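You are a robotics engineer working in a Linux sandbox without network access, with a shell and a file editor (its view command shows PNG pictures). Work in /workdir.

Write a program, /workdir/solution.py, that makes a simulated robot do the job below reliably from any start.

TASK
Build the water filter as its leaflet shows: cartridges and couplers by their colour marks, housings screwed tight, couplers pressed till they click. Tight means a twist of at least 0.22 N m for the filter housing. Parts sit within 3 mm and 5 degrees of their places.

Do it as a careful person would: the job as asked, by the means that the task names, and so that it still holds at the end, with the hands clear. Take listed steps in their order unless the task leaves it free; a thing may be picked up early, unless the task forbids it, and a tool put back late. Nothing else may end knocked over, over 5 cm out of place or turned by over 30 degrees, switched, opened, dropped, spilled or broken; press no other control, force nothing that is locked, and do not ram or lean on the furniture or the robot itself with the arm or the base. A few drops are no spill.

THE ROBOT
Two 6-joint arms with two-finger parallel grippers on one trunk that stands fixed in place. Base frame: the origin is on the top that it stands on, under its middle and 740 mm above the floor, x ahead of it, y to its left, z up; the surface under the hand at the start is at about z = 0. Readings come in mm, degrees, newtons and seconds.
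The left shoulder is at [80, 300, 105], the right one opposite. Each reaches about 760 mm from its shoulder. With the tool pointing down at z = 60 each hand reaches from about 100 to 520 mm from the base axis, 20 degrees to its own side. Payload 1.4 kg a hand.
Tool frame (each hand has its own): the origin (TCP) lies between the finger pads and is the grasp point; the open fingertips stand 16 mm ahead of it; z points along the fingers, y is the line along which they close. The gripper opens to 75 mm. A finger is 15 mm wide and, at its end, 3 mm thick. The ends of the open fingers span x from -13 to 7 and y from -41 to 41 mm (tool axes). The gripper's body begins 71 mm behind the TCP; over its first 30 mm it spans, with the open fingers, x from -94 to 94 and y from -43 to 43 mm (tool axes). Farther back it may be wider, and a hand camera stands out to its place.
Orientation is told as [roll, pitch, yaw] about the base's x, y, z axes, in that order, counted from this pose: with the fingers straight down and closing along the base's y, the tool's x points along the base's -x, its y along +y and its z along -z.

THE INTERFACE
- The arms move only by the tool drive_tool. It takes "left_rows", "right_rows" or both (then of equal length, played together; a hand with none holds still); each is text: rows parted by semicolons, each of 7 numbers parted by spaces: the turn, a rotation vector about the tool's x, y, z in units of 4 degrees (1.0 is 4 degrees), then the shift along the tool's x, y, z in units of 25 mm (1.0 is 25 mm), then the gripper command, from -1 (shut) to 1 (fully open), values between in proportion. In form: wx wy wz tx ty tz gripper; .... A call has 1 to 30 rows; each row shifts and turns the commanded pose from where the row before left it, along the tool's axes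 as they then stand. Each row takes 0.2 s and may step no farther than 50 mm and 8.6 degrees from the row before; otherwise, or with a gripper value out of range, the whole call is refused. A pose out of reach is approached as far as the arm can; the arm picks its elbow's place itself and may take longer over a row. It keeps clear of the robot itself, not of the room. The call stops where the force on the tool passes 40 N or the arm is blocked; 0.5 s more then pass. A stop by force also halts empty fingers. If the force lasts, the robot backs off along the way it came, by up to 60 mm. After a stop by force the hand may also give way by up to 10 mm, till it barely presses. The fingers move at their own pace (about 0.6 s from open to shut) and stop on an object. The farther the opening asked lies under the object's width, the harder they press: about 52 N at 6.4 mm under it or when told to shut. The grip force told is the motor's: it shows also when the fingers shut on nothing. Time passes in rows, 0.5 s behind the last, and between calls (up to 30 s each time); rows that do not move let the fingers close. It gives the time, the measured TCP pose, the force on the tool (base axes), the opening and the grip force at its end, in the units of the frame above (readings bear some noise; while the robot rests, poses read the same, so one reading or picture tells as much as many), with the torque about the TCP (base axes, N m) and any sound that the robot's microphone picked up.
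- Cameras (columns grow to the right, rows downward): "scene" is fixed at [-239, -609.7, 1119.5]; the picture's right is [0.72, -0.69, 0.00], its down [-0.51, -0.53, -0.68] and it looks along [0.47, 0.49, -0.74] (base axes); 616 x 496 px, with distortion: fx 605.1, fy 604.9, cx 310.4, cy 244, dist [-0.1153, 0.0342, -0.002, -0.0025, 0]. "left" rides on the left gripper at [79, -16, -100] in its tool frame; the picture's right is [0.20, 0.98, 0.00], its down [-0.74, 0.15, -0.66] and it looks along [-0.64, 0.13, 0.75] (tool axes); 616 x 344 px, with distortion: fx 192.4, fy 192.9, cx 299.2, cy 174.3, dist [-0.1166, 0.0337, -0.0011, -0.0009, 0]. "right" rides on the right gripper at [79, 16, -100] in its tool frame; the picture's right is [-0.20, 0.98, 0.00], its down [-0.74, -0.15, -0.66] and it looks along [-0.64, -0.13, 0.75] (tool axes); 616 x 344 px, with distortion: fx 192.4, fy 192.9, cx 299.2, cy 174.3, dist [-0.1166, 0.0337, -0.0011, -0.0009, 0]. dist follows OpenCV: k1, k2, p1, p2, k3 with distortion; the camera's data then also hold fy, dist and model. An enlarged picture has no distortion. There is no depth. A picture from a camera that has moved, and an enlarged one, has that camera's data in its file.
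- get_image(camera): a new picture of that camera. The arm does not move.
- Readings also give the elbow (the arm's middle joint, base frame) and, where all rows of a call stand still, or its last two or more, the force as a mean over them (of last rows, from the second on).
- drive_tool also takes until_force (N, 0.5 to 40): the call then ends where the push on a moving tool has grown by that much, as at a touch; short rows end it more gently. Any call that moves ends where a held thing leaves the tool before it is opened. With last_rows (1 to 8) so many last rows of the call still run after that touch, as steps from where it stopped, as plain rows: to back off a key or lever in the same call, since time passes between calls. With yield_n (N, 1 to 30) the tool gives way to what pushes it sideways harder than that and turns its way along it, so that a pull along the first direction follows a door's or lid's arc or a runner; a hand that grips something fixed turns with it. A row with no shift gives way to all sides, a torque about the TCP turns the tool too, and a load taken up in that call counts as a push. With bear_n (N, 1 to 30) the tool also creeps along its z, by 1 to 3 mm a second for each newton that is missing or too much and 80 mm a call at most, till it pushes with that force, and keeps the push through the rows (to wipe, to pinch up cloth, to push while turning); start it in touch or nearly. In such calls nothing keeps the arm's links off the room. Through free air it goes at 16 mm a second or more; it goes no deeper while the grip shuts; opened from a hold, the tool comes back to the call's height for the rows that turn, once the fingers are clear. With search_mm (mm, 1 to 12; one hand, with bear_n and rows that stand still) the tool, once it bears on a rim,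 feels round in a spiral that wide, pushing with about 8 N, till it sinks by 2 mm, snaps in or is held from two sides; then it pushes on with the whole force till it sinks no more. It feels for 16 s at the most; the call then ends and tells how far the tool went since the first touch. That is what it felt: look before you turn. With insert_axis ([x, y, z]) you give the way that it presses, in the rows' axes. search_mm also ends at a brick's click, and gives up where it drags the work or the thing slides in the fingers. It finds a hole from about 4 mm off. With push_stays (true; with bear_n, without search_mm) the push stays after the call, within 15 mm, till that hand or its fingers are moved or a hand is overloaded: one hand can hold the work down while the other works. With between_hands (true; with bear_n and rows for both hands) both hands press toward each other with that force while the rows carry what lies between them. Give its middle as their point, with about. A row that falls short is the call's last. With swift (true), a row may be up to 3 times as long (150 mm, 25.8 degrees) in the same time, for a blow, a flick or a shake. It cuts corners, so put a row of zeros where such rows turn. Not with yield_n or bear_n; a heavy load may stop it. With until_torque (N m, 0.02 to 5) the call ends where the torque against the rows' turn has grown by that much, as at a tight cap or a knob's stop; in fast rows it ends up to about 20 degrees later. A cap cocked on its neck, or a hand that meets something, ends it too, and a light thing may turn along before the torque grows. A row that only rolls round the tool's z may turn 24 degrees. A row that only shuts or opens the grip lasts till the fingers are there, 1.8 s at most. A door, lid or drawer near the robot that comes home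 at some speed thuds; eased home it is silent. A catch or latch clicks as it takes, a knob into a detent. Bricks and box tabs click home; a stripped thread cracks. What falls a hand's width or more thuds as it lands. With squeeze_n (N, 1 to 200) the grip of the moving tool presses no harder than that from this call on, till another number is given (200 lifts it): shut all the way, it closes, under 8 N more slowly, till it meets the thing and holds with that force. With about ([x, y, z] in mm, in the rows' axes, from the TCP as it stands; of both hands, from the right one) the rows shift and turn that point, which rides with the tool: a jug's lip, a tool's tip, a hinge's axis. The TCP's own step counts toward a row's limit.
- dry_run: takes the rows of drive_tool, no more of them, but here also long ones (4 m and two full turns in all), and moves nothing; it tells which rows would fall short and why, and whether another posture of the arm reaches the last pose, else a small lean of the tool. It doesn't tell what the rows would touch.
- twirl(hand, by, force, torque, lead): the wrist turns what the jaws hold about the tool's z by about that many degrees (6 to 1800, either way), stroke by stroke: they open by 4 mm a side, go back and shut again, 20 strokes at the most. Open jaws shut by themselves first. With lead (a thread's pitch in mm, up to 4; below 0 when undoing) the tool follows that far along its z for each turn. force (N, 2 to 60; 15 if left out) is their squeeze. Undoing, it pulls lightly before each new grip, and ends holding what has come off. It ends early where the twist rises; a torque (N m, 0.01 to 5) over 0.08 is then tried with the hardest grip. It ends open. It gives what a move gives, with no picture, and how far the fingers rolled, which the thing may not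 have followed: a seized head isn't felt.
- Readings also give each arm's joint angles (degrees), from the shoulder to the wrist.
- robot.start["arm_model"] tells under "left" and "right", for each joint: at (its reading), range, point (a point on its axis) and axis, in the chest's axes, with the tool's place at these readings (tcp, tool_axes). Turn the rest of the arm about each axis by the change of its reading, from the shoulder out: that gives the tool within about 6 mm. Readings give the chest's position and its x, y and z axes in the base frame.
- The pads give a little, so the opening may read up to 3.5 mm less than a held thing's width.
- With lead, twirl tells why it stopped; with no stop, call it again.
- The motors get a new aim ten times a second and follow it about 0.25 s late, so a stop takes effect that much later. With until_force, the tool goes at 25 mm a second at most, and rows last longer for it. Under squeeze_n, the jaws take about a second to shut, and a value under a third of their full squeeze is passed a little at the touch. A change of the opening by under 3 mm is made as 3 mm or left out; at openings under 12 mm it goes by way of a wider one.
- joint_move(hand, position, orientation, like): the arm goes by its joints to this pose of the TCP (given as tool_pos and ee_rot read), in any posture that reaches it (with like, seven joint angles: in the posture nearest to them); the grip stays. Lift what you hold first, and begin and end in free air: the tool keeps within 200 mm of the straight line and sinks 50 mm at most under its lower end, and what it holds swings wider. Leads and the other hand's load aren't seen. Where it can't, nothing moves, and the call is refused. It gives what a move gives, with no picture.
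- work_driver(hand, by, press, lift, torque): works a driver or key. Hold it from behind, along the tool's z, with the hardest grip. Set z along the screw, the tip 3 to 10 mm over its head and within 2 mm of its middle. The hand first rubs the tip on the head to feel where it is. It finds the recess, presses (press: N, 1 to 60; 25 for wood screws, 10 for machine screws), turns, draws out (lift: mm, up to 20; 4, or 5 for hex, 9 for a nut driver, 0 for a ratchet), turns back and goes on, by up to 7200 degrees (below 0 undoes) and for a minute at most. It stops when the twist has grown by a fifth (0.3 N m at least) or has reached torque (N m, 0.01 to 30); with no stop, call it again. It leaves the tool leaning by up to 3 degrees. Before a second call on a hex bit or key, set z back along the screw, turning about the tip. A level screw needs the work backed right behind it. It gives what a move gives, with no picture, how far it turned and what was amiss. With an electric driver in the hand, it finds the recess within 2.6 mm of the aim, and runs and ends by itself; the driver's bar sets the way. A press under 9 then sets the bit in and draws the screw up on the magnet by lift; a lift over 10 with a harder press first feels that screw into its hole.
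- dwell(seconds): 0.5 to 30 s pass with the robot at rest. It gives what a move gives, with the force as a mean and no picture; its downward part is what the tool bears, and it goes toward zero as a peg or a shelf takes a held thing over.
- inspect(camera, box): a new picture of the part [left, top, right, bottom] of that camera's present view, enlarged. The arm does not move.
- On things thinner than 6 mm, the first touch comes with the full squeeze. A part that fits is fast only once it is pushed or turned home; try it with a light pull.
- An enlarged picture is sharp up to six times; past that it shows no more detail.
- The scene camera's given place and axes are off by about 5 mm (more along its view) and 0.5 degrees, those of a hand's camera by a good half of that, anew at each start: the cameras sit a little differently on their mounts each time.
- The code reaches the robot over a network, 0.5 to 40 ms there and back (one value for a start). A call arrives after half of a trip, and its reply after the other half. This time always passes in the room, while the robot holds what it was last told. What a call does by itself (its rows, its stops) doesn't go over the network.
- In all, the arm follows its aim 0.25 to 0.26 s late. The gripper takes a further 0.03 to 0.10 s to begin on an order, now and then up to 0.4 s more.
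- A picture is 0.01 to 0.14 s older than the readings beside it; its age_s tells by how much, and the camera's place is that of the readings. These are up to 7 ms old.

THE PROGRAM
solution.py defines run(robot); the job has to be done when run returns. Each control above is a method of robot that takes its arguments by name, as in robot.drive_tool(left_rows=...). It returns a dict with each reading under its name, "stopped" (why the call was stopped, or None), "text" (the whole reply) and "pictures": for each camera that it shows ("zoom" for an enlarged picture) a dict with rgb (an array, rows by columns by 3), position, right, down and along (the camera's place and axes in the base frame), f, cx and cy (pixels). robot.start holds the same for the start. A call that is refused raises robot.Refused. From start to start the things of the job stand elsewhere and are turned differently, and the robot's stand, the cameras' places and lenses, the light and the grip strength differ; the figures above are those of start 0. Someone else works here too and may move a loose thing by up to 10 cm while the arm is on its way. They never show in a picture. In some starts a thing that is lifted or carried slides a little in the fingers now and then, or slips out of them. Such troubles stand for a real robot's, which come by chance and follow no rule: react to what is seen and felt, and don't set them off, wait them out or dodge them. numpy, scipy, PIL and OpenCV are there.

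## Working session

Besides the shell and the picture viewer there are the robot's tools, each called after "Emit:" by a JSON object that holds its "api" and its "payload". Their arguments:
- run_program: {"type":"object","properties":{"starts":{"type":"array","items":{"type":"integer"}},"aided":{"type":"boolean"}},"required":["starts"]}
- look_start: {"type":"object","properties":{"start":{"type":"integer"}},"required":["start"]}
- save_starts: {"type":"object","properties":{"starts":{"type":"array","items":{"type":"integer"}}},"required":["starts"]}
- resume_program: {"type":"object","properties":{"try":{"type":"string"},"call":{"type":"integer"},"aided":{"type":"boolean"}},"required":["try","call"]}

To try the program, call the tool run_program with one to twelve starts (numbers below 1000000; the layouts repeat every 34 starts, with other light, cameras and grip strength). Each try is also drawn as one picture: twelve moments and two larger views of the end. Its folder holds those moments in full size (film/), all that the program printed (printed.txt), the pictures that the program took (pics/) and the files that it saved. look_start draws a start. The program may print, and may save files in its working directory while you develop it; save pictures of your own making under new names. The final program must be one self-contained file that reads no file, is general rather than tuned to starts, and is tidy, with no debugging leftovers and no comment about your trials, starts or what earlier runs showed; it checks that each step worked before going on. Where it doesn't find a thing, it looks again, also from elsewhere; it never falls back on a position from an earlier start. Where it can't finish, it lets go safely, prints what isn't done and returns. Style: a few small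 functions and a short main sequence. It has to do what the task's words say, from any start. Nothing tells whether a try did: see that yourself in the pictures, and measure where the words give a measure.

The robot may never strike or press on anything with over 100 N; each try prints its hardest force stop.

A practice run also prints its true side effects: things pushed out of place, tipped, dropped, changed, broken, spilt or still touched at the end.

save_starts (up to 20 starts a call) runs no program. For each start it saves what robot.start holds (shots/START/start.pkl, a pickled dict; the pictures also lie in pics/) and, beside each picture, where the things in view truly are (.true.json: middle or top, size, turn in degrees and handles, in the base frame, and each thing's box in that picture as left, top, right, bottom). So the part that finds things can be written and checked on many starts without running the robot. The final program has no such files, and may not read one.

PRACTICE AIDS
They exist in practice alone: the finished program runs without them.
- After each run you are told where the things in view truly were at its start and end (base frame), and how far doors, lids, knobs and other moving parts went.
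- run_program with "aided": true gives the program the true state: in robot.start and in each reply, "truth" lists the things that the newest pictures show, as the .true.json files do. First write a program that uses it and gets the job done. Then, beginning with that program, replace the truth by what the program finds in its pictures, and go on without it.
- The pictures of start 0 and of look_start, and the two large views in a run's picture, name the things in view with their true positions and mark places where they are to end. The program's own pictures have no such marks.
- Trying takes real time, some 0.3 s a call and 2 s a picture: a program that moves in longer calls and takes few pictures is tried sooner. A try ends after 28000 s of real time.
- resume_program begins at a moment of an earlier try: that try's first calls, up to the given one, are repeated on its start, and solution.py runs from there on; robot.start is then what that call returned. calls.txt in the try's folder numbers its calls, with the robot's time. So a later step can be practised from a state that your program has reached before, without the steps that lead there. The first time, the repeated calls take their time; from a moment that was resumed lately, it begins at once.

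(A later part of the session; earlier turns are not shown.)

```bash
cd /workdir; cat src/4_arm.py
```

```text
# ---------------------------------------------------------- arms and cameras

LOW = np.array([-148, -88, 2, -88, 2, -118])
HIGH = np.array([173, 118, 175, 88, 178, 118])
FRICTION = np.array([0.45, 1.25, 1.1, 1.1, 1.0, 0.9])     # how far a moving joint trails its aim
SCATTER = np.array([0.12, 0.2, 0.2, 0.17, 0.13, 0.15])    # and how unsure that is
SUBSETS = np.array(list(itertools.product((0, 1), repeat=6))[1:])
ALOFT = np.array([-10, -5, 40, 30, 90, 0.0])              # in these an arm swings clear of everything
DOWN = np.diag([-1.0, 1, -1, 1])
OPEN = 75
UPPER_ARM = 6                                             # how many balls fill it
FINGER = np.array([(4, 1, 14, 2), (-3, 1, 14, 2), (4, 2, 6, 3), (-10, 2, 6, 3), (3, 3, -4, 4), (-8, 3, -4, 4),
                   (-19, 2, -5, 4), (1, 4, -16, 7), (-12, 4, -16, 7), (-26, 3, -16, 6), (-2, 7, -32, 10),
                   (-20, 6, -32, 9), (-37, 4, -32, 7), (-5, 12, -52, 15), (-30, 10, -52, 14), (-55, 7, -52, 12),
                   (-80, 6, -62, 12)], float)                # balls: x, y, z, radius


def hinge(axis, angle):
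    """Poses turned about a coordinate axis."""
    T, i, j = np.tile(np.eye(4), np.shape(angle) + (1, 1)), (axis + 1) % 3, (axis + 2) % 3
    T[..., i, i] = T[..., j, j] = np.cos(np.radians(angle))
    T[..., j, i] = np.sin(np.radians(angle))
    T[..., i, j] = -T[..., j, i]
    return T


def links(side, q):
    """Poses of the six links and the tool."""
    q = np.moveaxis(q, -1, 0)
    return list(itertools.accumulate([
        shift(60, 300 * side, 105) @ hinge(2, -side * q[0]), shift(20) @ hinge(1, q[1]), shift(z=264) @ hinge(1, q[2]),
        shift(-60, 0, 245) @ hinge(1, q[3]), shift(z=74) @ hinge(0, side * (90 - q[4])), hinge(2, -side * q[5]),
        shift(44, 0, 166)], np.matmul))


def joints(side, T):
    """Joint angles for tool poses; NaN where there are none."""
    x, y, z, _ = np.moveaxis(T @ (-44, 0, -166, 1) - (60, 300 * side, 105, 0), -1, 0)
    swing = np.arctan2(y, x)
    R = hinge(2, -np.degrees(swing)) @ T
    pitch = np.arctan2(R[..., 0, 2], R[..., 2, 2])
    out, up, forearm = np.hypot(x, y) - 20 - 74 * np.sin(pitch), z - 74 * np.cos(pitch), np.hypot(60, 245)
    cosine = (out ** 2 + up ** 2 - 264 ** 2 - forearm ** 2) / (2 * 264 * forearm)
    bend = np.arccos(np.where(abs(cosine) < 1, cosine, np.nan))
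    shoulder = np.arctan2(out, up) - np.arctan2(forearm * np.sin(bend), 264 + forearm * np.cos(bend))
    elbow = bend + np.arctan2(60, 245)
    return np.degrees(np.stack([-side * swing, shoulder, elbow, (pitch - shoulder - elbow + np.pi) % (2 * np.pi) - np.pi,
                                np.pi / 2 + side * np.arcsin(R[..., 1, 2].clip(-1, 1)),
                                -side * np.arctan2(R[..., 1, 0], R[..., 1, 1])], -1))


def leeway(q):
    """Degrees left to the nearest joint limit or a stretched elbow; negative out of reach."""
    return np.nan_to_num(np.minimum(np.minimum(q - LOW, HIGH - q).min(-1), (q[..., 2] - 24) / 2), nan=-1)


def moved(T, balls):
    """Balls (x, y, z, radius) carried by one pose or by many."""
    centres = balls[:, :3] @ np.swapaxes(T[..., :3, :3], -1, -2) + T[..., None, :3, 3]
    return np.concatenate([centres, np.broadcast_to(balls[:, 3:], centres[..., :1].shape)], -1)


def finger_balls(opening):
    return np.vstack([(FINGER + (0, opening / 2, 0, 0)) * (1, side, 1, 1) for side in (-1, 1)])


def make_fingers(opening):
    sections = ((16, -5.7, 2.3), (-10, -25.5, 6.4), (-45, -49, 20.6), (-58, -94, 27))       # z, x, thickness
    return Thing('fingers', [
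        Hull([(x, side * (opening / 2 + y), z) for z, back, thick in sections[i:i + 2]
              for x, y in ((7, 0.2), (back, 0.2), (7, thick), (-5.7, thick))], 'dark' if i < 2 else None)
        for side in (-1, 1) for i in range(3)], np.eye(4))


class Camera:
    """Takes enlarged pictures; fix turns the camera's reported place into its true one."""

    def __init__(self, robot, name):
        self.robot, self.name, self.lens = robot, name, robot.start['pictures'][name]
        self.size = np.array(self.lens['rgb'].shape[1::-1])
        self.T, self.fix, self.gain = camera_pose(self.lens), np.eye(4), colour_gain(self.lens['rgb'])

    def pixels(self, points, T=None):
        local = moved(inv(self.fix @ self.T if T is None else T), np.c_[points, np.zeros(len(points))])
        flat = local[..., :2] / np.maximum(local[..., 2:3], 1)
        square = np.minimum((flat ** 2).sum(-1, keepdims=True), 4)
        k1, k2 = self.lens['dist'][:2]
        return flat * (1 + k1 * square + k2 * square ** 2) * self.lens['f'] + (self.lens['cx'], self.lens['cy'])

    def covers(self, points, T=None):
        pixels = self.pixels(points, T)
        return ((pixels > 4) & (pixels < self.size - 4)).all(-1)

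    def look(self, points, margin, screens=()):
        """A view of the points and of a margin around them."""
        pixels = self.pixels((points[:, None] + margin * np.vstack([np.eye(3), -np.eye(3)])).reshape(-1, 3))
        low, high = np.clip([pixels.min(0), pixels.max(0)], 0, self.size)
        half = np.maximum(high - low, self.size / 6) / 2
        middle = np.clip((low + high) / 2, half, self.size - half)
        box = np.rint([*middle - half, *middle + half]).astype(int).tolist()
        picture = self.robot.inspect(camera=self.name, box=box)['pictures']['zoom']
        return View(np.float32(picture['rgb'] * self.gain), picture['f'], (picture['cx'], picture['cy']),
                    self.fix @ camera_pose(picture), screens)


class Arm:
    """One arm. Joint angles are as read; poses are true ones, as far as it is calibrated."""

    def __init__(self, robot, name, side):
        self.robot, self.name, self.side, self.camera = robot, name, side, Camera(robot, name)
        self.errors = np.zeros((4, 6))              # of the mount, the joints, their backlash, the flange
        self.lens = np.eye(4)                       # error of the camera's place on the hand
        self.lag = np.array([-FRICTION, FRICTION])  # when moving down, and up
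        self.aim, self.width = joints(side, self.read(robot.start)), OPEN
        self.q, self.play = self.aim, np.zeros(6)
        self.held, self.hold = None, None           # a part, and its pose in the tool's axes
        self.parked = False
        self.mount = inv(self.read(robot.start)) @ self.camera.T
        self.palm = np.array([(x, y, -84, 17) for x in (-80, -55, -30, -5) for y in (-30, 0, 30)]
                             + [(-44, 0, z, 36) for z in (-112, -138)] + [(-44, 0, -166, 44)]
                             + [(x, -side * x / 5.3, -122, 15) for x in (5, 30, 55)] + [(85, -16 * side, -112, 23)], float)
        self.note(robot.start)

    def read(self, reply):
        axes = Rotation.from_euler('xyz', reply[f'{self.name}_ee_rot'], degrees=True).as_matrix()
        return pose(axes, reply[f'{self.name}_tool_pos']) @ DOWN

    def note(self, reply):
        reading = self.read(reply)
        rounded, exact = np.delete(reply[f'{self.name}_joint angles'], 2), joints(self.side, reading)
        before, self.q = self.q, exact if norm(exact - rounded) < 1 else rounded
        self.reply, self.opening = reply, reply[f'{self.name}_opening']
        for sign in ((self.q - before) / 0.2, 2 * (self.aim - self.q) / FRICTION):
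            self.play = np.where(abs(sign) > 1, np.sign(sign), self.play)       # the side that the backlash is on
        self.T = self.pose(self.q, self.play)
        self.camera.T, self.camera.fix = reading @ self.mount, self.T @ self.lens @ inv(reading)

    def pose(self, q, play=0, errors=None):
        mount, offsets, backlash, flange = self.errors if errors is None else errors
        foot = around((60, 300 * self.side, 105), twist(mount))
        return foot @ links(self.side, q + offsets + backlash * play)[-1] @ twist(flange)

    def solve(self, T, play=0):
        mount, offsets, backlash, flange = self.errors
        foot = around((60, 300 * self.side, 105), twist(mount))
        return joints(self.side, inv(foot) @ T @ inv(twist(flange))) - offsets - backlash * play

    def adjust(self, samples, seen):
        """Fits the errors to views (joints, play, pose from the hand) of a known pose; gives the misfit."""
        usual = np.array([(12, 12, 6, 1.5, 1.5, 2), [3] * 6, [0.3] * 6, (5, 5, 5, 2, 2, 2)])

        def misfit(x):
            gaps = [gap(self.pose(q, play, x.reshape(4, 6) * usual) @ self.lens @ T, seen) for q, play, T in samples]
            return np.r_[np.ravel(gaps * np.array([1, 1, 1, 4, 4, 4])), x]

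        result = least_squares(misfit, (self.errors / usual).ravel(), loss='soft_l1', f_scale=2)
        self.errors = result.x.reshape(4, 6) * usual
        self.note(self.reply)
        return np.median(norm(result.fun[:-24].reshape(-1, 6)[:, :3], axis=1))

    def finger_offset(self):
        """Where the hand's camera sees the fingers, from where they should be."""
        fingers = make_fingers(self.opening)
        view = self.camera.look(apply(self.T, fingers.points[fingers.points[:, 2] > -20]), 14).within(self.T)
        view.screens = []
        return fit(view, fingers, (3, 3, 3, 0.1, 0.1, 0.1), (), (28, 20, 14, 10, 7, 5, 3, 3))[0].T[:3, 3]

    def balls(self, q, opening, loaded=False):
        """Balls that fill the arm and its hand, and with loaded what that holds."""
        _, upper, fore, wrist, *_ = links(self.side, q + self.errors[1])
        load = [moved(self.hold, self.held.balls)] if loaded and self.held else []
        return np.concatenate([
            moved(self.pose(q), np.vstack([finger_balls(opening), self.palm, *load])),
            moved(wrist, np.array([(0, 0, 0, 46), (0, 0, 37, 42)])),
            moved(fore, np.array([(-15, 0, 0, 55)] + [(-60, 0, z, 40) for z in range(20, 221, 40)])),
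            moved(upper, np.array([(0, 0, z, 48) for z in range(0, 241, 48)]))], -2)

    @property
    def body(self):
        return Thing(f'{self.name} arm', [Balls(self.balls(self.q, self.opening))], np.eye(4))

    def look(self, points, margin):
        self.note(self.robot.dwell(seconds=0.5))
        return self.camera.look(points, margin, [make_fingers(self.opening).at(self.T)])

    def rows(self, aims):
        """The rows that lead through these joint aims, and the aim after each."""
        path = [self.aim]
        for aim in aims:
            step = gap(*links(self.side, np.array([path[-1], aim]))[-1])
            path += list(np.linspace(path[-1], aim, int(max(norm(step[:3]) / 44, norm(step[3:]) / 7.6)) + 2)[1:])
        poses = links(self.side, np.array(path))[-1]
        steps = [gap(np.eye(4), step) for step in inv(poses[:-1]) @ poses[1:]]
        grip = 2 * self.width / OPEN - 1
        return [' '.join(f'{v:.4f}' for v in (*s[3:] / 4, *s[:3] / 25, grip)) for s in steps], path[1:]

    def send(self, aims, give=5, **options):
        """Plays the aims; gives why it was stopped, if it was. A joint may give way by so many degrees."""
        rows, path = self.rows(aims)
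        for i in range(0, len(rows), 30):
            reply = self.robot.drive_tool(**{f'{self.name}_rows': ';'.join(rows[i:i + 30])}, **options)
            self.aim = path[i:i + 30][-1]
            self.note(reply)
            if reply['stopped']:
                self.aim = self.q
                return reply['stopped']
            if abs(self.aim - self.q).max() > give:
                self.jump(self.q)
                return 'it fell short'

    def jump(self, q):
        """Goes by the joints; this also makes the robot's aim known again."""
        T = links(self.side, q)[-1] @ DOWN
        angles = Rotation.from_matrix(T[:3, :3]).as_euler('xyz', degrees=True)
        self.aim = q
        self.note(self.robot.joint_move(hand=self.name, position=T[:3, 3].tolist(), orientation=angles.tolist(),
                                        like=np.insert(q, 2, 0).tolist()))

    def rise(self):
        """Lifts the hand from where it starts to above the things."""
        goal = around(self.T[:3, 3], turn(y=-22)) @ self.T
        self.send(self.solve(np.array(line(self.T, shift(z=120) @ goal, 8))))
        self.jump(self.aim)

    def follow(self, path, **options):
        """Runs along joint angles, each joint led by as much as friction holds it back."""
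        reached, lead, aims = self.q, self.aim - self.q, []
        for q in path:
            moving = abs(q - reached) > 0.05
            lead = np.where(moving, np.where(q > reached, self.lag[1], self.lag[0]), lead)
            reached = np.where(moving, q, reached)
            aims.append(reached + lead)
        return self.send(aims, **options)

    def sweep(self, path):
        """A quick move through free air."""
        poses = self.pose(path)
        steps = np.array([gap(a, b) for a, b in zip(poses, poses[1:])])
        clock = np.r_[0, np.cumsum(np.maximum(norm(steps[:, :3], axis=1) / 32, norm(steps[:, 3:], axis=1) / 6))]
        times = clock[-1] * np.sin(np.linspace(0, np.pi / 2, int(clock[-1] * 1.3) + 4)[1:]) ** 1.5
        self.check(self.follow(np.array([np.interp(times, clock, angles) for angles in path.T]).T))

    def swing(self, q):
        """Turns about the shoulder with the arm drawn in."""
        corners = np.array([self.q, (self.q[0], *ALOFT[1:]), (q[0], *ALOFT[1:]), q])
        self.sweep(np.linspace(corners[:-1], corners[1:], 10, axis=1).reshape(-1, 6))

    def glide(self, T, step=12, **options):
        """A straight move that slows down at its end; gives why it was stopped."""
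        way = gap(self.T, T)
        count = int(max(norm(way[:3]), 4 * norm(way[3:])) / step * 1.4) + 3
        poses = [around(self.T[:3, 3], twist(way * t)) @ self.T for t in np.sin(np.linspace(0, np.pi / 2, count + 1)[1:])]
        path = self.solve(np.array(poses), np.sign(self.solve(T) - self.q))
        if leeway(path).min() < 0:
            raise Trouble(f'out of reach of the {self.name} arm')
        return self.follow(path, **options)

    def settle(self, T, within=0.8, point=(0, 0, 0)):
        """Brings the tool to a pose, and above all a point that rides with it; gives how far off it was.

        Joints stick and slip, so each try moves only those that do more good than harm."""
        def miss(A):
            return gap(A @ shift(*point), T @ shift(*point)) * (1, 1, 0.35, 0.45, 0.45, 0.3)

        if (before := norm(miss(self.T))) > 6:
            self.check(self.glide(T))
            self.send([self.q + self.lag.mean(0)])
        for _ in range(8):
            if norm(error := miss(self.T)) < within:
                break
            J = np.array([error - miss(A) for A in self.pose(self.q + np.eye(6), self.play)]).T
            steps = np.linalg.pinv(J * SUBSETS[:, None]) @ error
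            costs = ((steps @ J.T - error) ** 2).sum(1) + SUBSETS @ ((J * SCATTER) ** 2).sum(0)
            self.nudge(steps[costs.argmin()] * SUBSETS[costs.argmin()])
        return before

    def nudge(self, step):
        """Turns joints by a little, with a run-up, and learns how far they trail their aims."""
        moving, up, joint, goal = step != 0, (step > 0).astype(int), np.arange(6), self.q + step
        rest = goal + self.lag.mean(0)
        run_up = np.where(moving & (abs(step) < 0.5), goal - 0.5 * np.sign(step) + self.lag[1 - up, joint], rest - step)
        aim = np.where(moving, goal + self.lag[up, joint], rest)
        self.check(self.send([run_up, *np.linspace(run_up, aim, 4), aim, rest]))
        self.lag[up, joint] += 0.5 * moving * np.clip(goal - self.q, -0.5, 0.5)
        self.lag = np.clip(self.lag, np.outer((-2, 0.2), FRICTION), np.outer((-0.2, 2), FRICTION))

    def tipped(self, q, height):
        """Joint angles that raise the tool by the shoulder alone, which keeps it from wandering aside."""
        step = np.eye(6)[1]
        return q + step * height / (self.pose(q + step) - self.pose(q))[2, 3]

    def above(self, T, height):
        return self.pose(self.tipped(self.solve(T), height))

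    def dip(self, depth, **options):
        return self.follow(np.linspace(self.q, self.tipped(self.q, -depth), int(abs(depth) / 2) + 3)[1:], **options)

    def withdraw(self, T):
        """Goes straight toward a pose, as well as the joints allow."""
        path = np.clip(self.solve(np.array(line(self.T, T, 8))), LOW + 1, HIGH - 1)
        self.check(self.follow(path[leeway(path) > 0]))

    def check(self, stopped):
        if stopped:
            raise Trouble(f'the {self.name} arm was stopped: {stopped}')

    def grip(self, width, squeeze=200):
        self.width = width
        self.send([self.aim] * 3, squeeze_n=squeeze)
```

```bash
cd /workdir; cat src/5_bench.py src/6_plan.py
```

```text
# --------------------------------------------------------------- the bench

SURE, LIKELY = 0.46, 0.3                        # scores of a fit: for a new find, for what is expected
PARKS = np.array([(swing, tip, 40, 25 - tip, 90, 0) for swing, tip in
                  ((-45, -5), (-45, 15), (-90, -5), (-140, -5), (-140, 15), (-140, 30))], float)
GROUND = np.mgrid[70:660:10, -600:700:10, 20:21].reshape(3, -1).T.astype(float)


class Bench:
    """What is known of the things on the table, and how the arms get about among them."""

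    def __init__(self, robot):
        self.robot, self.scene, self.random = robot, Camera(robot, 'scene'), np.random.default_rng(0)
        self.arms = [Arm(robot, 'left', 1), Arm(robot, 'right', -1)]
        self.base, self.board, self.fittings = make_base(), make_board(), make_fittings()
        self.leaflet, self.stand, self.parts = make_leaflet(), make_stand(), make_parts()

    def things(self, *but):
        """All that has a known place on the table."""
        held = [arm.held for arm in self.arms]
        return [t for t in (self.base, self.board, self.fittings, self.leaflet, self.stand, *self.parts)
                if t.T is not None and t not in but and t not in held]

    def floor(self, point):
        return BOARD_TOP if self.board.distance(np.array([[*point[:2], 4]]))[0] < 0 else 0

    def clearance(self, arm, balls, *but, limit=40):
        """The least gap, up to a limit, between each set of balls and its surroundings."""
        centres, radii = balls[..., :3].reshape(-1, 3), balls[..., 3].ravel()
        gaps = np.minimum(centres[:, 2] - radii, limit)
        near = np.tile(np.arange(balls.shape[-2]) < balls.shape[-2] - UPPER_ARM, len(radii) // balls.shape[-2])
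        for thing in [*self.things(*but), *(other.body for other in self.arms if arm not in (other, None))]:
            low, high = thing.bounds
            outside = np.maximum(low - centres, centres - high).max(1)
            close = np.flatnonzero((outside - radii < gaps) & (near | (thing is not self.stand)))
            gaps[close] = np.minimum(gaps[close], thing.distance(centres[close]) - radii[close])
        return gaps.reshape(balls.shape[:-1]).min(-1)

    def travel(self, arm, goal):
        """Takes an arm to joint angles on a way that keeps clear of everything."""
        if arm.parked:
            arm.swing(ALOFT)
            arm.parked = False
        ends = self.clearance(arm, arm.balls(np.array([arm.q, goal]), arm.width, True))
        t = np.linspace(0, 1, 28)
        wanted = np.minimum(28, np.minimum(ends[0] + 150 * t, ends[1] + 150 * (1 - t)))
        curve = np.array([(1 - t) ** 3, 3 * t * (1 - t) ** 2, 3 * t * t * (1 - t), t ** 3]).T
        knots, best = np.linspace(arm.q, goal, 4)[None], (np.inf, None)
        for scatter in (0, 12, 20, 20, 10, 30, 10, 5):
            if scatter:
                knots = np.repeat(best[1][None], 40, 0)
                knots[:, 1:3] += scatter * (self.random.normal(size=(40, 2, 6)) - (0, 0.3, 0.2, 0, 0, 0))
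            paths = curve @ knots
            lack = np.maximum(wanted - self.clearance(arm, arm.balls(paths, arm.width, True)), 0).max(1)
            lack += 1000 * (leeway(paths).min(1) < min(3, leeway(arm.q), leeway(goal)) - 0.01)
            costs = lack + 0.02 * norm(np.diff(paths, axis=1), axis=2).sum(1)
            if costs.min() < best[0]:
                best = costs.min(), knots[costs.argmin()], lack[costs.argmin()]
            if best[2] < 3:
                break
        if best[2] > 16:
            raise Trouble(f'no free way for the {arm.name} arm')
        arm.sweep(curve @ best[1])

    def park(self, arm):
        """Swings an arm aside, to where it hides the least from the scene camera."""
        watch = np.mgrid[150:600:30, -450:560:30, 30:31].reshape(3, -1).T
        if not arm.parked:
            goal = min(PARKS, key=lambda q: Balls(arm.balls(q, OPEN)).hides(watch, self.scene.T[:3, 3]).sum())
            self.travel(arm, ALOFT)
            arm.swing(goal)
            arm.parked = True

    def look(self, points, margin, arm=None):
        """A view from a hand's camera, or from the scene camera."""
        if arm:
            return arm.look(points, margin)
        return self.scene.look(points, margin, [other.body for other in self.arms])

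    def find_board(self):
        """Finds the board, and levels the scene camera by it."""
        guess = self.board.at(shift(355, 40) @ turn(z=-90))
        view = self.look(guess.cloud, 70)
        board, score = search(view, [guess.at(guess.T @ turn(z=a)) for a in (-3, 0, 3)], 170, spread=(30, 30, 8, 0.005, 0.005, 3))
        if score < 0.2:
            raise Trouble('the board is not in sight')
        self.scene.gain = self.scene.gain * colour_gain(view.rgb)
        self.board.T = self.fittings.T = shift(*board.T[:2, 3]) @ turn(z=heading(board.T))
        self.scene.fix = self.board.T @ inv(board.T) @ self.scene.fix
        guess = self.leaflet.at(self.board.T @ shift(10, 185))
        self.leaflet.T = search(self.look(guess.cloud, 50), [guess], 60, spread=(30, 30, 0.5, 0.1, 0.1, 2))[0].T

    def find_base(self):
        middle = self.board.T @ shift(0, 35, BASE_TOP)
        guesses = [self.base.at(middle @ turn(z=a + end)) for a in range(-32, 33, 4) for end in (0, 180)]
        base, _ = search(self.look(guesses[16].cloud, 120), guesses, 150, self.things(self.base))
        base, score = search(self.look(base.cloud, 15), [base], 15, self.things(self.base))
        if score < LIKELY:
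            raise Trouble('the filter base is not in sight')
        level = shift(*base.T[:2, 3], BASE_TOP) @ turn(z=heading(base.T))
        self.move_base(level if lean(level, base.T) < 1 else base.T)

    def move_base(self, T):
        self.base.T = T
        for part in self.parts:
            if part.seat is not None:
                part.T = T @ part.seat

    def guesses(self, part, point):
        """The ways in which a part can rest around a point."""
        x, y, floor = point[0], point[1], self.floor(point)
        if part.kind == 'ring':
            return [standing(part, x, y, z) for z in (floor, 21)]
        turns = range(0, 180 if part.kind == 'cartridge' else 360, 15)
        return [standing(part, x, y, floor)] + [lying(part, x, y, floor, angle) for angle in turns]

    def hints(self, view, part):
        """Places where a view has the part's colour without a known reason."""
        blur = 6 / view.scale(self.board.centre)
        like, pixels = cv2.GaussianBlur(likeness(part.colour, view.rgb), (0, 0), blur), view.project(GROUND)
        values = cv2.remap(like, np.float32(pixels)[None], None, cv2.INTER_LINEAR)[0] * view.shows(pixels)
        for thing in [*self.things(part, self.board), *view.screens]:
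            some = np.flatnonzero(values > 0.08)
            values[some] *= ~thing.hides(GROUND[some] + (GROUND[some] - view.eye) / 50, view.eye)
        for _ in range(8):
            if values.max() > 0.08:
                yield (point := GROUND[values.argmax()])
                values[norm(GROUND - point, axis=1) < 55] = 0

    def overlaps(self, thing, part):
        return any(other.distance(thing.centre[None])[0] < 0.5 * part.radius and other.kind != 'ring'
                   or norm(other.centre - thing.centre) < 20 for other in self.parts
                   if other is not part and other.T is not None and other.colour == part.colour)

    def confirm(self, part, guess, arm=None, reach=15, least=SURE):
        """Looks closely for a part near a guess; notes its pose if it is there."""
        view, others = self.look(guess.cloud, reach + 5, arm), self.things(part)
        found, score = search(view, [guess], reach, others)
        if score < SURE + 0.1 and part.kind != 'ring':
            found, score = max((found, score), search(view, self.guesses(part, found.centre), reach + 15, others),
                               key=lambda fitted: fitted[1])
        if score > least and not self.overlaps(found, part):
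            part.T = aligned(found.T, guess.T)
            return True

    def seek(self, view, part, arm=None):
        """Looks for a part all over a view."""
        others = self.things(part)
        fits = [search(view, self.guesses(part, point), part.length / 2 + 30, others, 3) for point in self.hints(view, part)]
        fits = sorted((f for f in fits if f[1] > SURE / 2 and not self.overlaps(f[0], part)), key=lambda f: -f[1])
        return any(self.confirm(part, found, arm) for found, _ in fits[:2])

    def missing(self):
        return [part for part in self.parts if part.T is None]

    def survey(self):
        """Finds the parts whose places are not known, with the scene camera."""
        for y in (-330, 330, 0):
            if self.missing():
                view = self.look(np.array([(x, self.board.centre[1] + y, 40) for x in (330, 400)]), 250)
                for part in self.missing():
                    self.seek(view, part)

    def calibrate(self, arm):
        """Learns an arm's errors from its views of the base, and where its fingers are."""
        q = self.random.uniform((-10, -25, 45, -20, 45, -100), (75, 45, 130, 84, 135, 100), (6000, 6))
        eyes = arm.pose(q) @ arm.mount
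        good = arm.camera.covers(self.base.cloud[::9], eyes).all(-1) & (leeway(q) > 8)
        good &= norm(eyes[:, :3, 3] - self.base.centre, axis=1) < 430
        good &= moved(inv(eyes), np.r_[self.base.centre, 0][None])[:, 0, 1] < -40       # clear of the fingers
        q = q[good][:600]
        q = q[(arm.balls(q, OPEN)[:, :-UPPER_ARM] @ (0, 0, 1, -1)).min(1) > 175]
        q = q[self.clearance(arm, arm.balls(q, OPEN), limit=50) >= 50]
        chosen, samples, fingers = [q[norm(q[:, 4:] - (90, 0), axis=1).argmin()]], [], []
        for _ in range(13):
            self.travel(arm, chosen[-1])
            view = arm.look(self.base.cloud, 15 if len(samples) > 2 else 50)
            guesses = [self.base.at(self.base.T @ turn(z=a)) for a in ((0,) if len(samples) > 2 else (-5, 0, 5))]
            base, score = search(view, guesses, 25 if len(samples) > 2 else 80, self.things(self.base, self.board, self.fittings),
                                 spread=(30, 30, 20, 4, 4, 6))
            if score > LIKELY:
                samples.append((arm.q, arm.play, inv(arm.T @ arm.lens) @ base.T))
                arm.adjust(samples, self.base.T)
            if len(fingers) < 3:
                fingers.append(arm.finger_offset())
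            if len(samples) == 9:
                break
            chosen.append(q[cdist(q, chosen).min(1).argmax()])
        arm.lens = shift(*-np.median(fingers, axis=0))
        if len(samples) < 6 or arm.adjust(samples, self.base.T) > 3:
            raise Trouble(f'the {arm.name} arm could not be calibrated')


# ---------------------------------------------------------------- planning

# Where a part is gripped: how high on its axis, how far aside, its width there, how far ahead of the TCP; a cost.
GRIPS = {'ring': [(1.5, 26.75, 4, 12, 0), (1.5, -26.75, 4, 12, 0)],
         'cartridge': [(82, 0, 37, 3, 0), (58, 0, 37, 3, 0.3)],
         'housing': [(119, 0, 37, 8, 0.6), (93, 0, 57, 3, 0), (66, 0, 57, 3, 0.2)],
         'coupler': [(45, 0, 11, 10, 0), (14, 0, 25, 8, 0.3)]}
RISE = {'ring': 25, 'cartridge': 40, 'housing': 115, 'coupler': 40}       # clears what it is put over
SPINS = hinge(2, np.arange(0, 360, 15))


class Grasp:
    """A way of holding a part: the tool's pose in the part's axes, up to a spin about its axis."""

    def __init__(self, height, aside, width, pad, cost, tilt):
        self.T = shift(0, aside, height) @ turn(y=-tilt) @ DOWN @ shift(1, 0, -pad)
        self.aside, self.width, self.cost, self.tilt = aside, width, cost, tilt
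        self.dip = around((0, aside, 0), turn(x=8 * np.sign(aside)))        # a ring goes on with its far side first
        self.opening = 14 if aside else min(width + 24, OPEN)


def grasps_of(part, arm):
    """The grasps in which only the pads touch the part."""
    tilts = range(-20, 41, 10) if part.kind == 'ring' else range(-90, 91, 10)
    model, found = part.at(np.eye(4)), []
    for grasp in (Grasp(*grip, tilt) for grip in GRIPS[part.kind] for tilt in tilts):
        balls = moved(grasp.T, np.vstack([finger_balls(grasp.width + 7), arm.palm]))
        if grasp.aside or (model.distance(balls[:, :3]) > balls[:, 3]).all():
            found.append(grasp)
    return found


def backed(T, distance):
    """Tool poses drawn back and up, the way in which open fingers leave a part."""
    way = (0, 0, 1) - T[..., :3, 1] * T[..., 2:3, 1] - 0.7 * T[..., :3, 2]
    T = T.copy()
    T[..., :3, 3] += distance * unit(way)
    return T


def raised(T, height):
    return shift(z=height) @ T


def rate(bench, arm, part, grasps, poses, seating=False):
    """The cost of each grasp on the part in each pose; infinite where it cannot be done."""
    tools = poses[:, None] @ np.array([grasp.dip @ grasp.T if seating else grasp.T for grasp in grasps])
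    q = arm.solve(np.array([tools, backed(tools, 25), backed(tools, 60), raised(tools, RISE[part.kind] if seating else 40)]))
    room, costs = leeway(q).min(0), np.full(tools.shape[:2], np.inf)
    possible = (room > 3) & (tools[..., 2, 2] < 0.1) & (abs(tools[..., 2, 1]) < 0.55)
    for opening in {grasp.opening for grasp in grasps}:
        chosen = possible & [grasp.opening == opening for grasp in grasps]
        if chosen.any():
            balls = arm.balls(q[:3, chosen], opening)
            balls[1:, ..., 3] += 2
            gaps = bench.clearance(None, balls, part, limit=25).min(0)
            costs[chosen] = np.where(gaps > -2, 4 * np.exp(-gaps.clip(-2) / 4), np.inf)
    return costs + 3 * np.exp(-room / 5) + 2 * abs(tools[..., 2, 1]) + [grasp.cost for grasp in grasps]


def free_spots(bench, part):
    """Level places with room around them, well apart."""
    points = np.mgrid[170:520:15, -380:480:15, 0:1].reshape(3, -1).T.astype(float)
    on_board = np.array([bench.board.distance(points + (*way[:2], 8)) < 0 for way in (part.radius + 12) * circle(8)])
    points[:, 2] = BOARD_TOP * on_board[0]
    room = np.min([thing.distance(points + (0, 0, 3)) for thing in bench.things(part, bench.board)], axis=0)
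    room = np.where(on_board.all(0) == on_board.any(0), room.clip(None, 80), 0) - abs(points[:, 1] - 30) / 30
    spots = []
    while len(spots) < 12 and room.max() > part.radius + 8:
        spots.append(points[room.argmax()])
        room[norm(points - spots[-1], axis=1) < 75] = 0
    return spots


def resting_states(bench, part):
    """Ways to put a part down for a new grip, each as its possible poses."""
    states = []
    for x, y, floor in free_spots(bench, part):
        states.append(standing(part, x, y, floor).T @ SPINS[::2])
        for laid in (lying(part, x, y, floor, angle) for angle in range(0, 360, 45) if part.kind != 'ring'):
            axis = apply(laid.T, np.linspace((0, 0, 0), (0, 0, part.length), 6))
            level = all(bench.floor(point) == floor for point in axis)
            if level and min(t.distance(axis).min() for t in bench.things(part, bench.board)) > part.radius + 10:
                states.append(laid.T[None])
    return states


def plan(bench, part, seat):
    """The next move of a part toward its seat: arm, grasp, the part's pose now and then, and if that is the seat."""
    grasps = grasps_of(part, bench.arms[0])
    flips = [np.eye(4), shift(z=part.length) @ turn(y=180)][:1 + (part.kind == 'cartridge' and not part.upright)]
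    starts, ends = np.vstack([part.T @ flip @ SPINS for flip in flips]), seat @ SPINS

    def table(poses, seating=False):
        return np.stack([rate(bench, arm, part, grasps, poses, seating) for arm in bench.arms], 1)

    lowest = np.array([apply(inv(grasp.T), (0, 0, -10))[0] for grasp in grasps])        # toward the edge of the view
    picks = table(starts)
    puts = table(ends, True) + np.clip((lowest - 35) / 15, 0, 4) + [abs(g.tilt) / 100 for g in grasps]
    onward, targets = puts.min(0), [(ends, puts)]
    if (picks.min(0) + onward).min() > 6 and (states := resting_states(bench, part)):
        tables = np.split(table(np.vstack(states)), np.cumsum([len(state) for state in states])[:-1])
        best = np.array([t.min(0) for t in tables])
        for _ in range(2):
            values = (best + onward).min((1, 2)) + 3
            onward = np.minimum(onward, (best + values[:, None, None]).min(0))
        targets += [(state, t + value) for state, t, value in zip(states, tables, values)]
    totals = picks.min(0) + onward
    if not np.isfinite(totals.min()):
        raise Trouble(f'no way to bring the {part.name} to its place')
    a, g = np.unravel_index(totals.argmin(), totals.shape)
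    poses, costs = min(targets, key=lambda target: target[1][:, a, g].min())
    return bench.arms[a], grasps[g], starts[picks[:, a, g].argmin()], poses[costs[:, a, g].argmin()], poses is ends
```

```bash
cd /workdir; cat src/7_moves.py dev/hook.py dev/t3.py dev/t4.py
```

```text
# ------------------------------------------------------- taking and putting

SQUEEZE = {'ring': 10, 'cartridge': 25, 'housing': 30, 'coupler': 40}


def see_base(bench, view):
    """The base's pose as a hand's camera sees it, which holds for that hand's posture."""
    others = bench.things(bench.base, bench.board, bench.fittings)
    spread = (8, 8, 5, 1, 1, 2)
    base, _ = search(view, [bench.base], 12, others, spread=spread)
    base, score = max((fit(view, base.at(base.T @ shift(x)), spread, others, (4, 3, 2, 2)) for x in (-3.5, 0, 3.5)),
                      key=lambda found: found[1])
    if score < 0.2:
        raise Trouble('the base is no longer in its place')
    move = gap(bench.base.T, base.T)
    bench.move_base(around(bench.base.T[:3, 3], twist(move * (1, 1, 0, 0, 0, 1))) @ bench.base.T)
    return base.T


def see_held(arm, view):
    """Measures how the held part sits between the fingers."""
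    view, part, spread = view.within(arm.T), arm.held.at(arm.hold), (5, 1.5, 5, 3, 8, 1.5)
    coarse, _ = fit(view.shrunk(view.scale(part.centre) / 0.6), part, spread, (), (12, 9, 7, 5, 3))
    found, score = fit(view, coarse, spread, (), (6, 4, 3, 2, 2))
    if score < 0.2:
        raise Trouble(f'the {part.name} is not seen in the hand')
    arm.hold = aligned(found.T, arm.hold)
    return found, score


def align(bench, arm, goal, height):
    """Brings the held part to a height above a pose that is told in the base's axes."""
    for _ in range(4):
        view = arm.look(np.vstack([apply(arm.T @ arm.hold, arm.held.points), apply(bench.base.T, goal[:3, 3])]), 60)
        see_held(arm, view)
        view.screens.append(arm.held.at(arm.T @ arm.hold))
        base = see_base(bench, view)
        if arm.settle(arm.above(base @ goal @ inv(arm.hold), height), point=arm.hold[:3, 3]) < 1.3:
            break
    return base


def pick(bench, arm, part, grasp, where):
    """Takes a part that lies in the pose where."""
    for other in bench.arms:
        if other is not arm:
            bench.park(other)
    part.T, arm.width = where, grasp.opening
    bench.travel(arm, arm.solve(backed(where @ grasp.T, 60)))
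    for distance in (20, 0):
        if not bench.confirm(part, part, arm, 10, LIKELY):
            part.T = None
            raise Trouble(f'the {part.name} is no longer in its place')
        if norm(part.centre - part.at(where).centre) > 15 or lean(part.T, where) > 12:
            raise Trouble(f'the {part.name} lies elsewhere')
        arm.settle(backed(part.T @ grasp.T, distance), 1.5)
    arm.grip(0, SQUEEZE[part.kind])
    arm.held, arm.hold = part, inv(arm.T) @ part.T
    arm.withdraw(raised(arm.T, 40))




# ------------------------------------------------------------ dev only
import pickle, time, traceback, os
np.set_printoptions(precision=2, suppress=True, linewidth=170)
_n = [0]
_print = print
def print(*a, **k):
    with open('log.txt', 'a') as f: _print(*a, file=f)
def draw(view, things, others=(), txt=''):
    im = np.ascontiguousarray(np.clip(view.rgb, 0, 255).astype('u1'))
    for t in things:
        p, u, n, c, _ = outline(view, t, [*others, *view.screens])
        if len(u) == 0: continue
        d, w = match_edges(view, u, n, c, 2)
        for a, b, e in zip(u, w, d): cv2.circle(im, (int(a[0] + .5), int(a[1] + .5)), 1, (0, 255, 0) if b > .3 and abs(e) < 1.5 else (255, 0, 255), -1)
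    _n[0] += 1
    cv2.putText(im, f'{_n[0]} {txt}', (4, 20), 0, .6, (255, 255, 0), 2)
    cv2.imwrite(f'f{_n[0]:03d}.jpg', im[..., ::-1])
_search = search
def search(view, guesses, reach, others=(), tries=4, spread=None):
    t, s = _search(view, guesses, reach, others, tries, spread)
    if tries != 3 and not QUIET:
        draw(view, [t], others, f'{t.name} {s:.2f}')
        print(f'  f{_n[0]} {t.name} n{len(guesses)} s{s:.2f} at', t.centre.round(1), 'moved', (t.centre - guesses[0].centre).round(1), 'lean %.1f' % lean(t.T, np.eye(4)))
    return t, s
_note = Arm.note
def note(self, reply):
    _note(self, reply)
    if reply is not self.robot.start and (reply['stopped'] or abs(self.aim - self.q).max() > 4 or 'short' in reply['text'] or 'click' in reply['text'] or 'thud' in reply['text'] or 'crack' in reply['text']):
        extra = ' | '.join(l for l in reply['text'].splitlines() if not l.startswith(('left_', 'right_', 'chest', 'clock')))
        print('   !', self.name, reply['clock'], 'aim-q', self.aim - self.q, extra[:300])
Arm.note = note
def save(b, name):
    st = dict(arms=[(a.errors, a.lens, a.aim, a.width, a.lag, a.mount, a.camera.lens, a.camera.gain, a.hold, b.parts.index(a.held) if a.held else None) for a in b.arms],
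              scene=(b.scene.T, b.scene.fix, b.scene.gain, b.scene.lens), T=[t.T for t in (b.base, b.board, b.fittings, b.leaflet, *b.parts)],
              seat=[p.seat for p in b.parts], clock=b.robot.dwell(seconds=.5)['clock'])
    pickle.dump(st, open(name + '.pkl', 'wb')); print('saved', name, st['clock'])
def load(robot, path):
    st = pickle.load(open(path, 'rb'))
    robot.start['pictures'] = dict(scene=st['scene'][3], left=st['arms'][0][6], right=st['arms'][1][6])
    b = Bench(robot)
    for a, s in zip(b.arms, st['arms']):
        a.errors, a.lens, a.aim, a.width, a.lag, a.mount, a.camera.lens, a.camera.gain, a.hold, held = s
        a.held = None if held is None else b.parts[held]; a.note(robot.start); a.parked = a.q[0] < -40 and a.q[2] < 45
    b.scene.T, b.scene.fix, b.scene.gain, _ = st['scene']
    for t, T in zip((b.base, b.board, b.fittings, b.leaflet, *b.parts), st['T']): t.T = T
    for p, s in zip(b.parts, st['seat']): p.seat = s
    return b
_see_held = see_held
def see_held(arm, view=None):
    view = view or arm.look(apply(arm.T @ arm.hold, arm.held.points), 10); h = arm.hold
    try: t, s = _see_held(arm, view)
    except Trouble: draw(view.within(arm.T), [arm.held.at(h)], (), 'held lost'); print(f'  f{_n[0]} held lost'); raise
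    draw(view.within(arm.T), [t], (), f'held {t.name} {s:.2f}')
    print(f'  f{_n[0]} held {t.name} s{s:.2f} change', gap(h, arm.hold).round(1))
    return t, s
def snap(b, points, margin, txt='', arm=None):
    v = b.look(np.atleast_2d(points), margin, arm); draw(v, [], (), txt); print(f'  f{_n[0]} snap', txt)
def state(arm, txt=''):
    r, h = arm.reply, arm.name
    print(f"   {txt} t={r['clock']} p", arm.T[:3, 3].round(1), 'F', r[h + '_force'], 'M', r[h + '_ft_torque'], 'open', r[h + '_opening'], r[h + '_grasp_force'], 'lead', arm.aim - arm.q)
_glide = Arm.glide
_settle, _nudge = Arm.settle, Arm.nudge
def nudge(self, step):
    q = self.q; _nudge(self, step); self.tries += 1
    if VERBOSE: print('       nudge', step, 'did', self.q - q)
def settle(self, T, within=0.8, point=(0, 0, 0)):
    self.tries = 0; s = _settle(self, T, within, point); print('     settle %.1f' % s, self.tries, 'miss', gap(T @ shift(*point), self.T @ shift(*point)).round(1)); return s
Arm.settle, Arm.nudge, VERBOSE = settle, nudge, False
def truth(b, *names, cam='scene'):
    r = b.robot.get_image(camera=cam)
    for t in r.get('truth', []):
        if any(n in t['name'] for n in names): print('      truth', t['name'], t['centre'], 'yaw', t.get('yaw'), 'tilt', t.get('tilt'), t.get('foot_top_z'))

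def put_ring(b, ring, x):
    arm, g, A, B, last = plan(b, ring, b.base.T @ shift(x, 0, 14.5)); print('PLAN', arm.name, g.tilt, g.aside, heading(A), heading(B), last)
    pick(b, arm, ring, g, A); state(arm, 'lifted'); see_held(arm)
    B = inv(b.base.T) @ B; out = shift(0, -2 * np.sign(g.aside))
    b.travel(arm, arm.solve(raised(b.base.T @ B @ g.dip, 25) @ inv(arm.hold)))
    base = align(b, arm, B @ out @ g.dip, 9)
    arm.dip(9.5); state(arm, 'dipped')
    arm.settle(shift(*(base @ B)[:3, :3] @ (-1.4 * out[:3, 3])) @ arm.T, 1.2); state(arm, 'pulled')
    snap(b, apply(b.base.T, (x, 0, 10)), 40, 'back', arm)
    arm.grip(14); arm.held = None
    arm.withdraw(backed(arm.T, 30)); b.confirm(ring, ring.at(base @ shift(x)), arm, 10, LIKELY); print(gap(base @ shift(x), aligned(ring.T, base)))
    ring.seat = shift(x); b.move_base(b.base.T)
def put_cartridge(b, part):
    x = SOCKETS[part.colour]
    arm, g, A, B, last = plan(b, part, b.base.T @ shift(x)); print('PLAN', part.name, arm.name, g.tilt, g.T[2, 3], heading(A), heading(B), last)
    if not last: return
    pick(b, arm, part, g, A); state(arm, 'lifted'); see_held(arm)
    B = inv(b.base.T) @ B
    b.travel(arm, arm.solve(raised(b.base.T @ B, 40) @ inv(arm.hold)))
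    base = align(b, arm, raised(B, 19), 6)
    arm.dip(11); state(arm, 'dipped')
    for h in (6, 0, -4):
        s = arm.glide(base @ raised(B, h) @ inv(arm.hold), 4); state(arm, f'h{h} {s} at {(inv(base @ B) @ arm.T @ arm.hold)[:3, 3]}')
    see_held(arm)
    arm.grip(g.opening); arm.held = None
    arm.withdraw(backed(arm.T, 60)); b.confirm(part, part.at(base @ shift(x)), arm, 10, LIKELY); print(gap(base @ shift(x), aligned(part.T, base)))
    part.seat = shift(x); b.move_base(b.base.T)

def plain(t):
    if isinstance(t.solids[0], Balls): return ('balls', np.c_[t.solids[0].centres, t.solids[0].radii], t.T)
    if t.name == 'fingers': return ('fingers', 2 * abs(t.points[:, 1]).min() - .4, t.T)
    return (t.name, None, t.T)
def dump(kind, view, thing, others):
    pickle.dump(dict(kind=kind, rgb=np.clip(view.rgb / 1.3, 0, 255).astype('u1'), f=view.f, middle=view.middle, T=view.T, screens=[plain(t) for t in view.screens],
                     thing=plain(thing), others=[plain(t) for t in others]), open(f'v{_n[0] + 1:03d}.pkl', 'wb'))
_see_base = see_base
def see_base(b, view):
    others = b.things(b.base, b.board, b.fittings); dump('base', view, b.base, others); QUIET.append(1); T0 = b.base.T
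    try: T = _see_base(b, view)
    except Trouble: draw(view, [b.base], others, 'base lost'); print(f'  f{_n[0]} base lost'); raise
    finally: QUIET.pop()
    s = fit(view, b.base.at(T), [1e-3] * 6, others, (2,))[1]
    draw(view, [b.base.at(T)], others, 'base %.2f' % s); print(f'  f{_n[0]} base s{s:.2f} change', gap(T0, T).round(1))
    return T
QUIET = []
def run(robot):
    b = load(robot, '/workdir/runs/026_start3/cal.pkl')
    try:
        for ring, x in zip(sorted(b.parts[:3], key=lambda p: p.centre[1]), sorted(SOCKETS.values(), key=lambda x: apply(b.base.T, (x, 0, 0))[1])):
            put_ring(b, ring, x)
        truth(b, 'ring'); save(b, 'rings')
        for part in b.parts[3:6]:
            put_cartridge(b, part); save(b, part.colour)
    except Exception: print(traceback.format_exc())
def run(robot):
    b = Bench(robot)
    try:
        for arm in b.arms: arm.rise()
        for arm in b.arms: b.park(arm)
        b.find_board(); b.find_base()
        for p, x in zip(b.parts, RESTS): b.confirm(p, p.at(b.board.T @ shift(x, -105, 21)))
        b.survey(); print('missing', [p.name for p in b.missing()], time.process_time())
        for arm in b.arms:
            b.calibrate(arm); print(arm.errors, arm.lens[:3, 3], time.process_time(), arm.reply['clock']); b.park(arm)
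        save(b, 'cal')
        for ring, x in zip(sorted(b.parts[:3], key=lambda p: p.centre[1]), sorted(SOCKETS.values(), key=lambda x: apply(b.base.T, (x, 0, 0))[1])):
            arm, g, A, B, last = plan(b, ring, b.base.T @ shift(x, 0, 13)); print('PLAN', arm.name, g.tilt, g.aside, heading(A), heading(B), last)
            pick(b, arm, ring, g, A); state(arm, 'lifted'); see_held(arm)
            B = inv(b.base.T) @ B; side = np.sign(g.aside)
            def target(h, out=0):
                return b.base.T @ B @ shift(0, -side * out, 1.5 + h) @ around((0, g.aside, 0), turn(x=8 * side)) @ inv(arm.hold)
            b.travel(arm, arm.solve(target(25)))
            for h, out in ((8, 2), (1, 2)):
                see_base(b, arm, apply(b.base.T, (x, 0, 0))); see_held(arm)
                arm.settle(target(h, out), 1.2); state(arm)
            arm.settle(target(0.5, -0.5), 1.2); state(arm)
            arm.grip(14); arm.held = None
            arm.glide(backed(arm.T, 30)); b.confirm(ring, ring.at(b.base.T @ shift(x)), arm, 10, LIKELY); print(gap(b.base.T @ shift(x), aligned(ring.T, b.base.T)))
            ring.seat = shift(x); b.move_base(b.base.T)
        truth(b, 'ring'); save(b, 'rings')
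        for part in b.parts[3:6]:
            x = SOCKETS[part.colour]
            arm, g, A, B, last = plan(b, part, b.base.T @ shift(x)); print('PLAN', part.name, arm.name, g.tilt, g.T[2, 3], heading(A), heading(B), last)
            if not last: continue
            pick(b, arm, part, g, A); state(arm, 'lifted'); see_held(arm)
            B = inv(b.base.T) @ B
            def target(h): return b.base.T @ raised(B, h) @ inv(arm.hold)
            b.travel(arm, arm.solve(target(40)))
            for h in (27, 24):
                see_base(b, arm, apply(b.base.T, (x, 0, 0))); see_held(arm)
                arm.settle(target(h)); state(arm)
            for h in (14, 6, 0, -4):
                s = arm.glide(target(h), 4); state(arm, f'h{h} {s}')
            see_held(arm)
            arm.grip(g.opening); arm.held = None
            arm.glide(backed(arm.T, 60)); b.confirm(part, part.at(b.base.T @ shift(x)), arm, 10, LIKELY); print(gap(b.base.T @ shift(x), aligned(part.T, b.base.T)))
            part.seat = shift(x); b.move_base(b.base.T)
            truth(b, 'cartridge'); save(b, part.colour)
    except Exception: print(traceback.format_exc())
```

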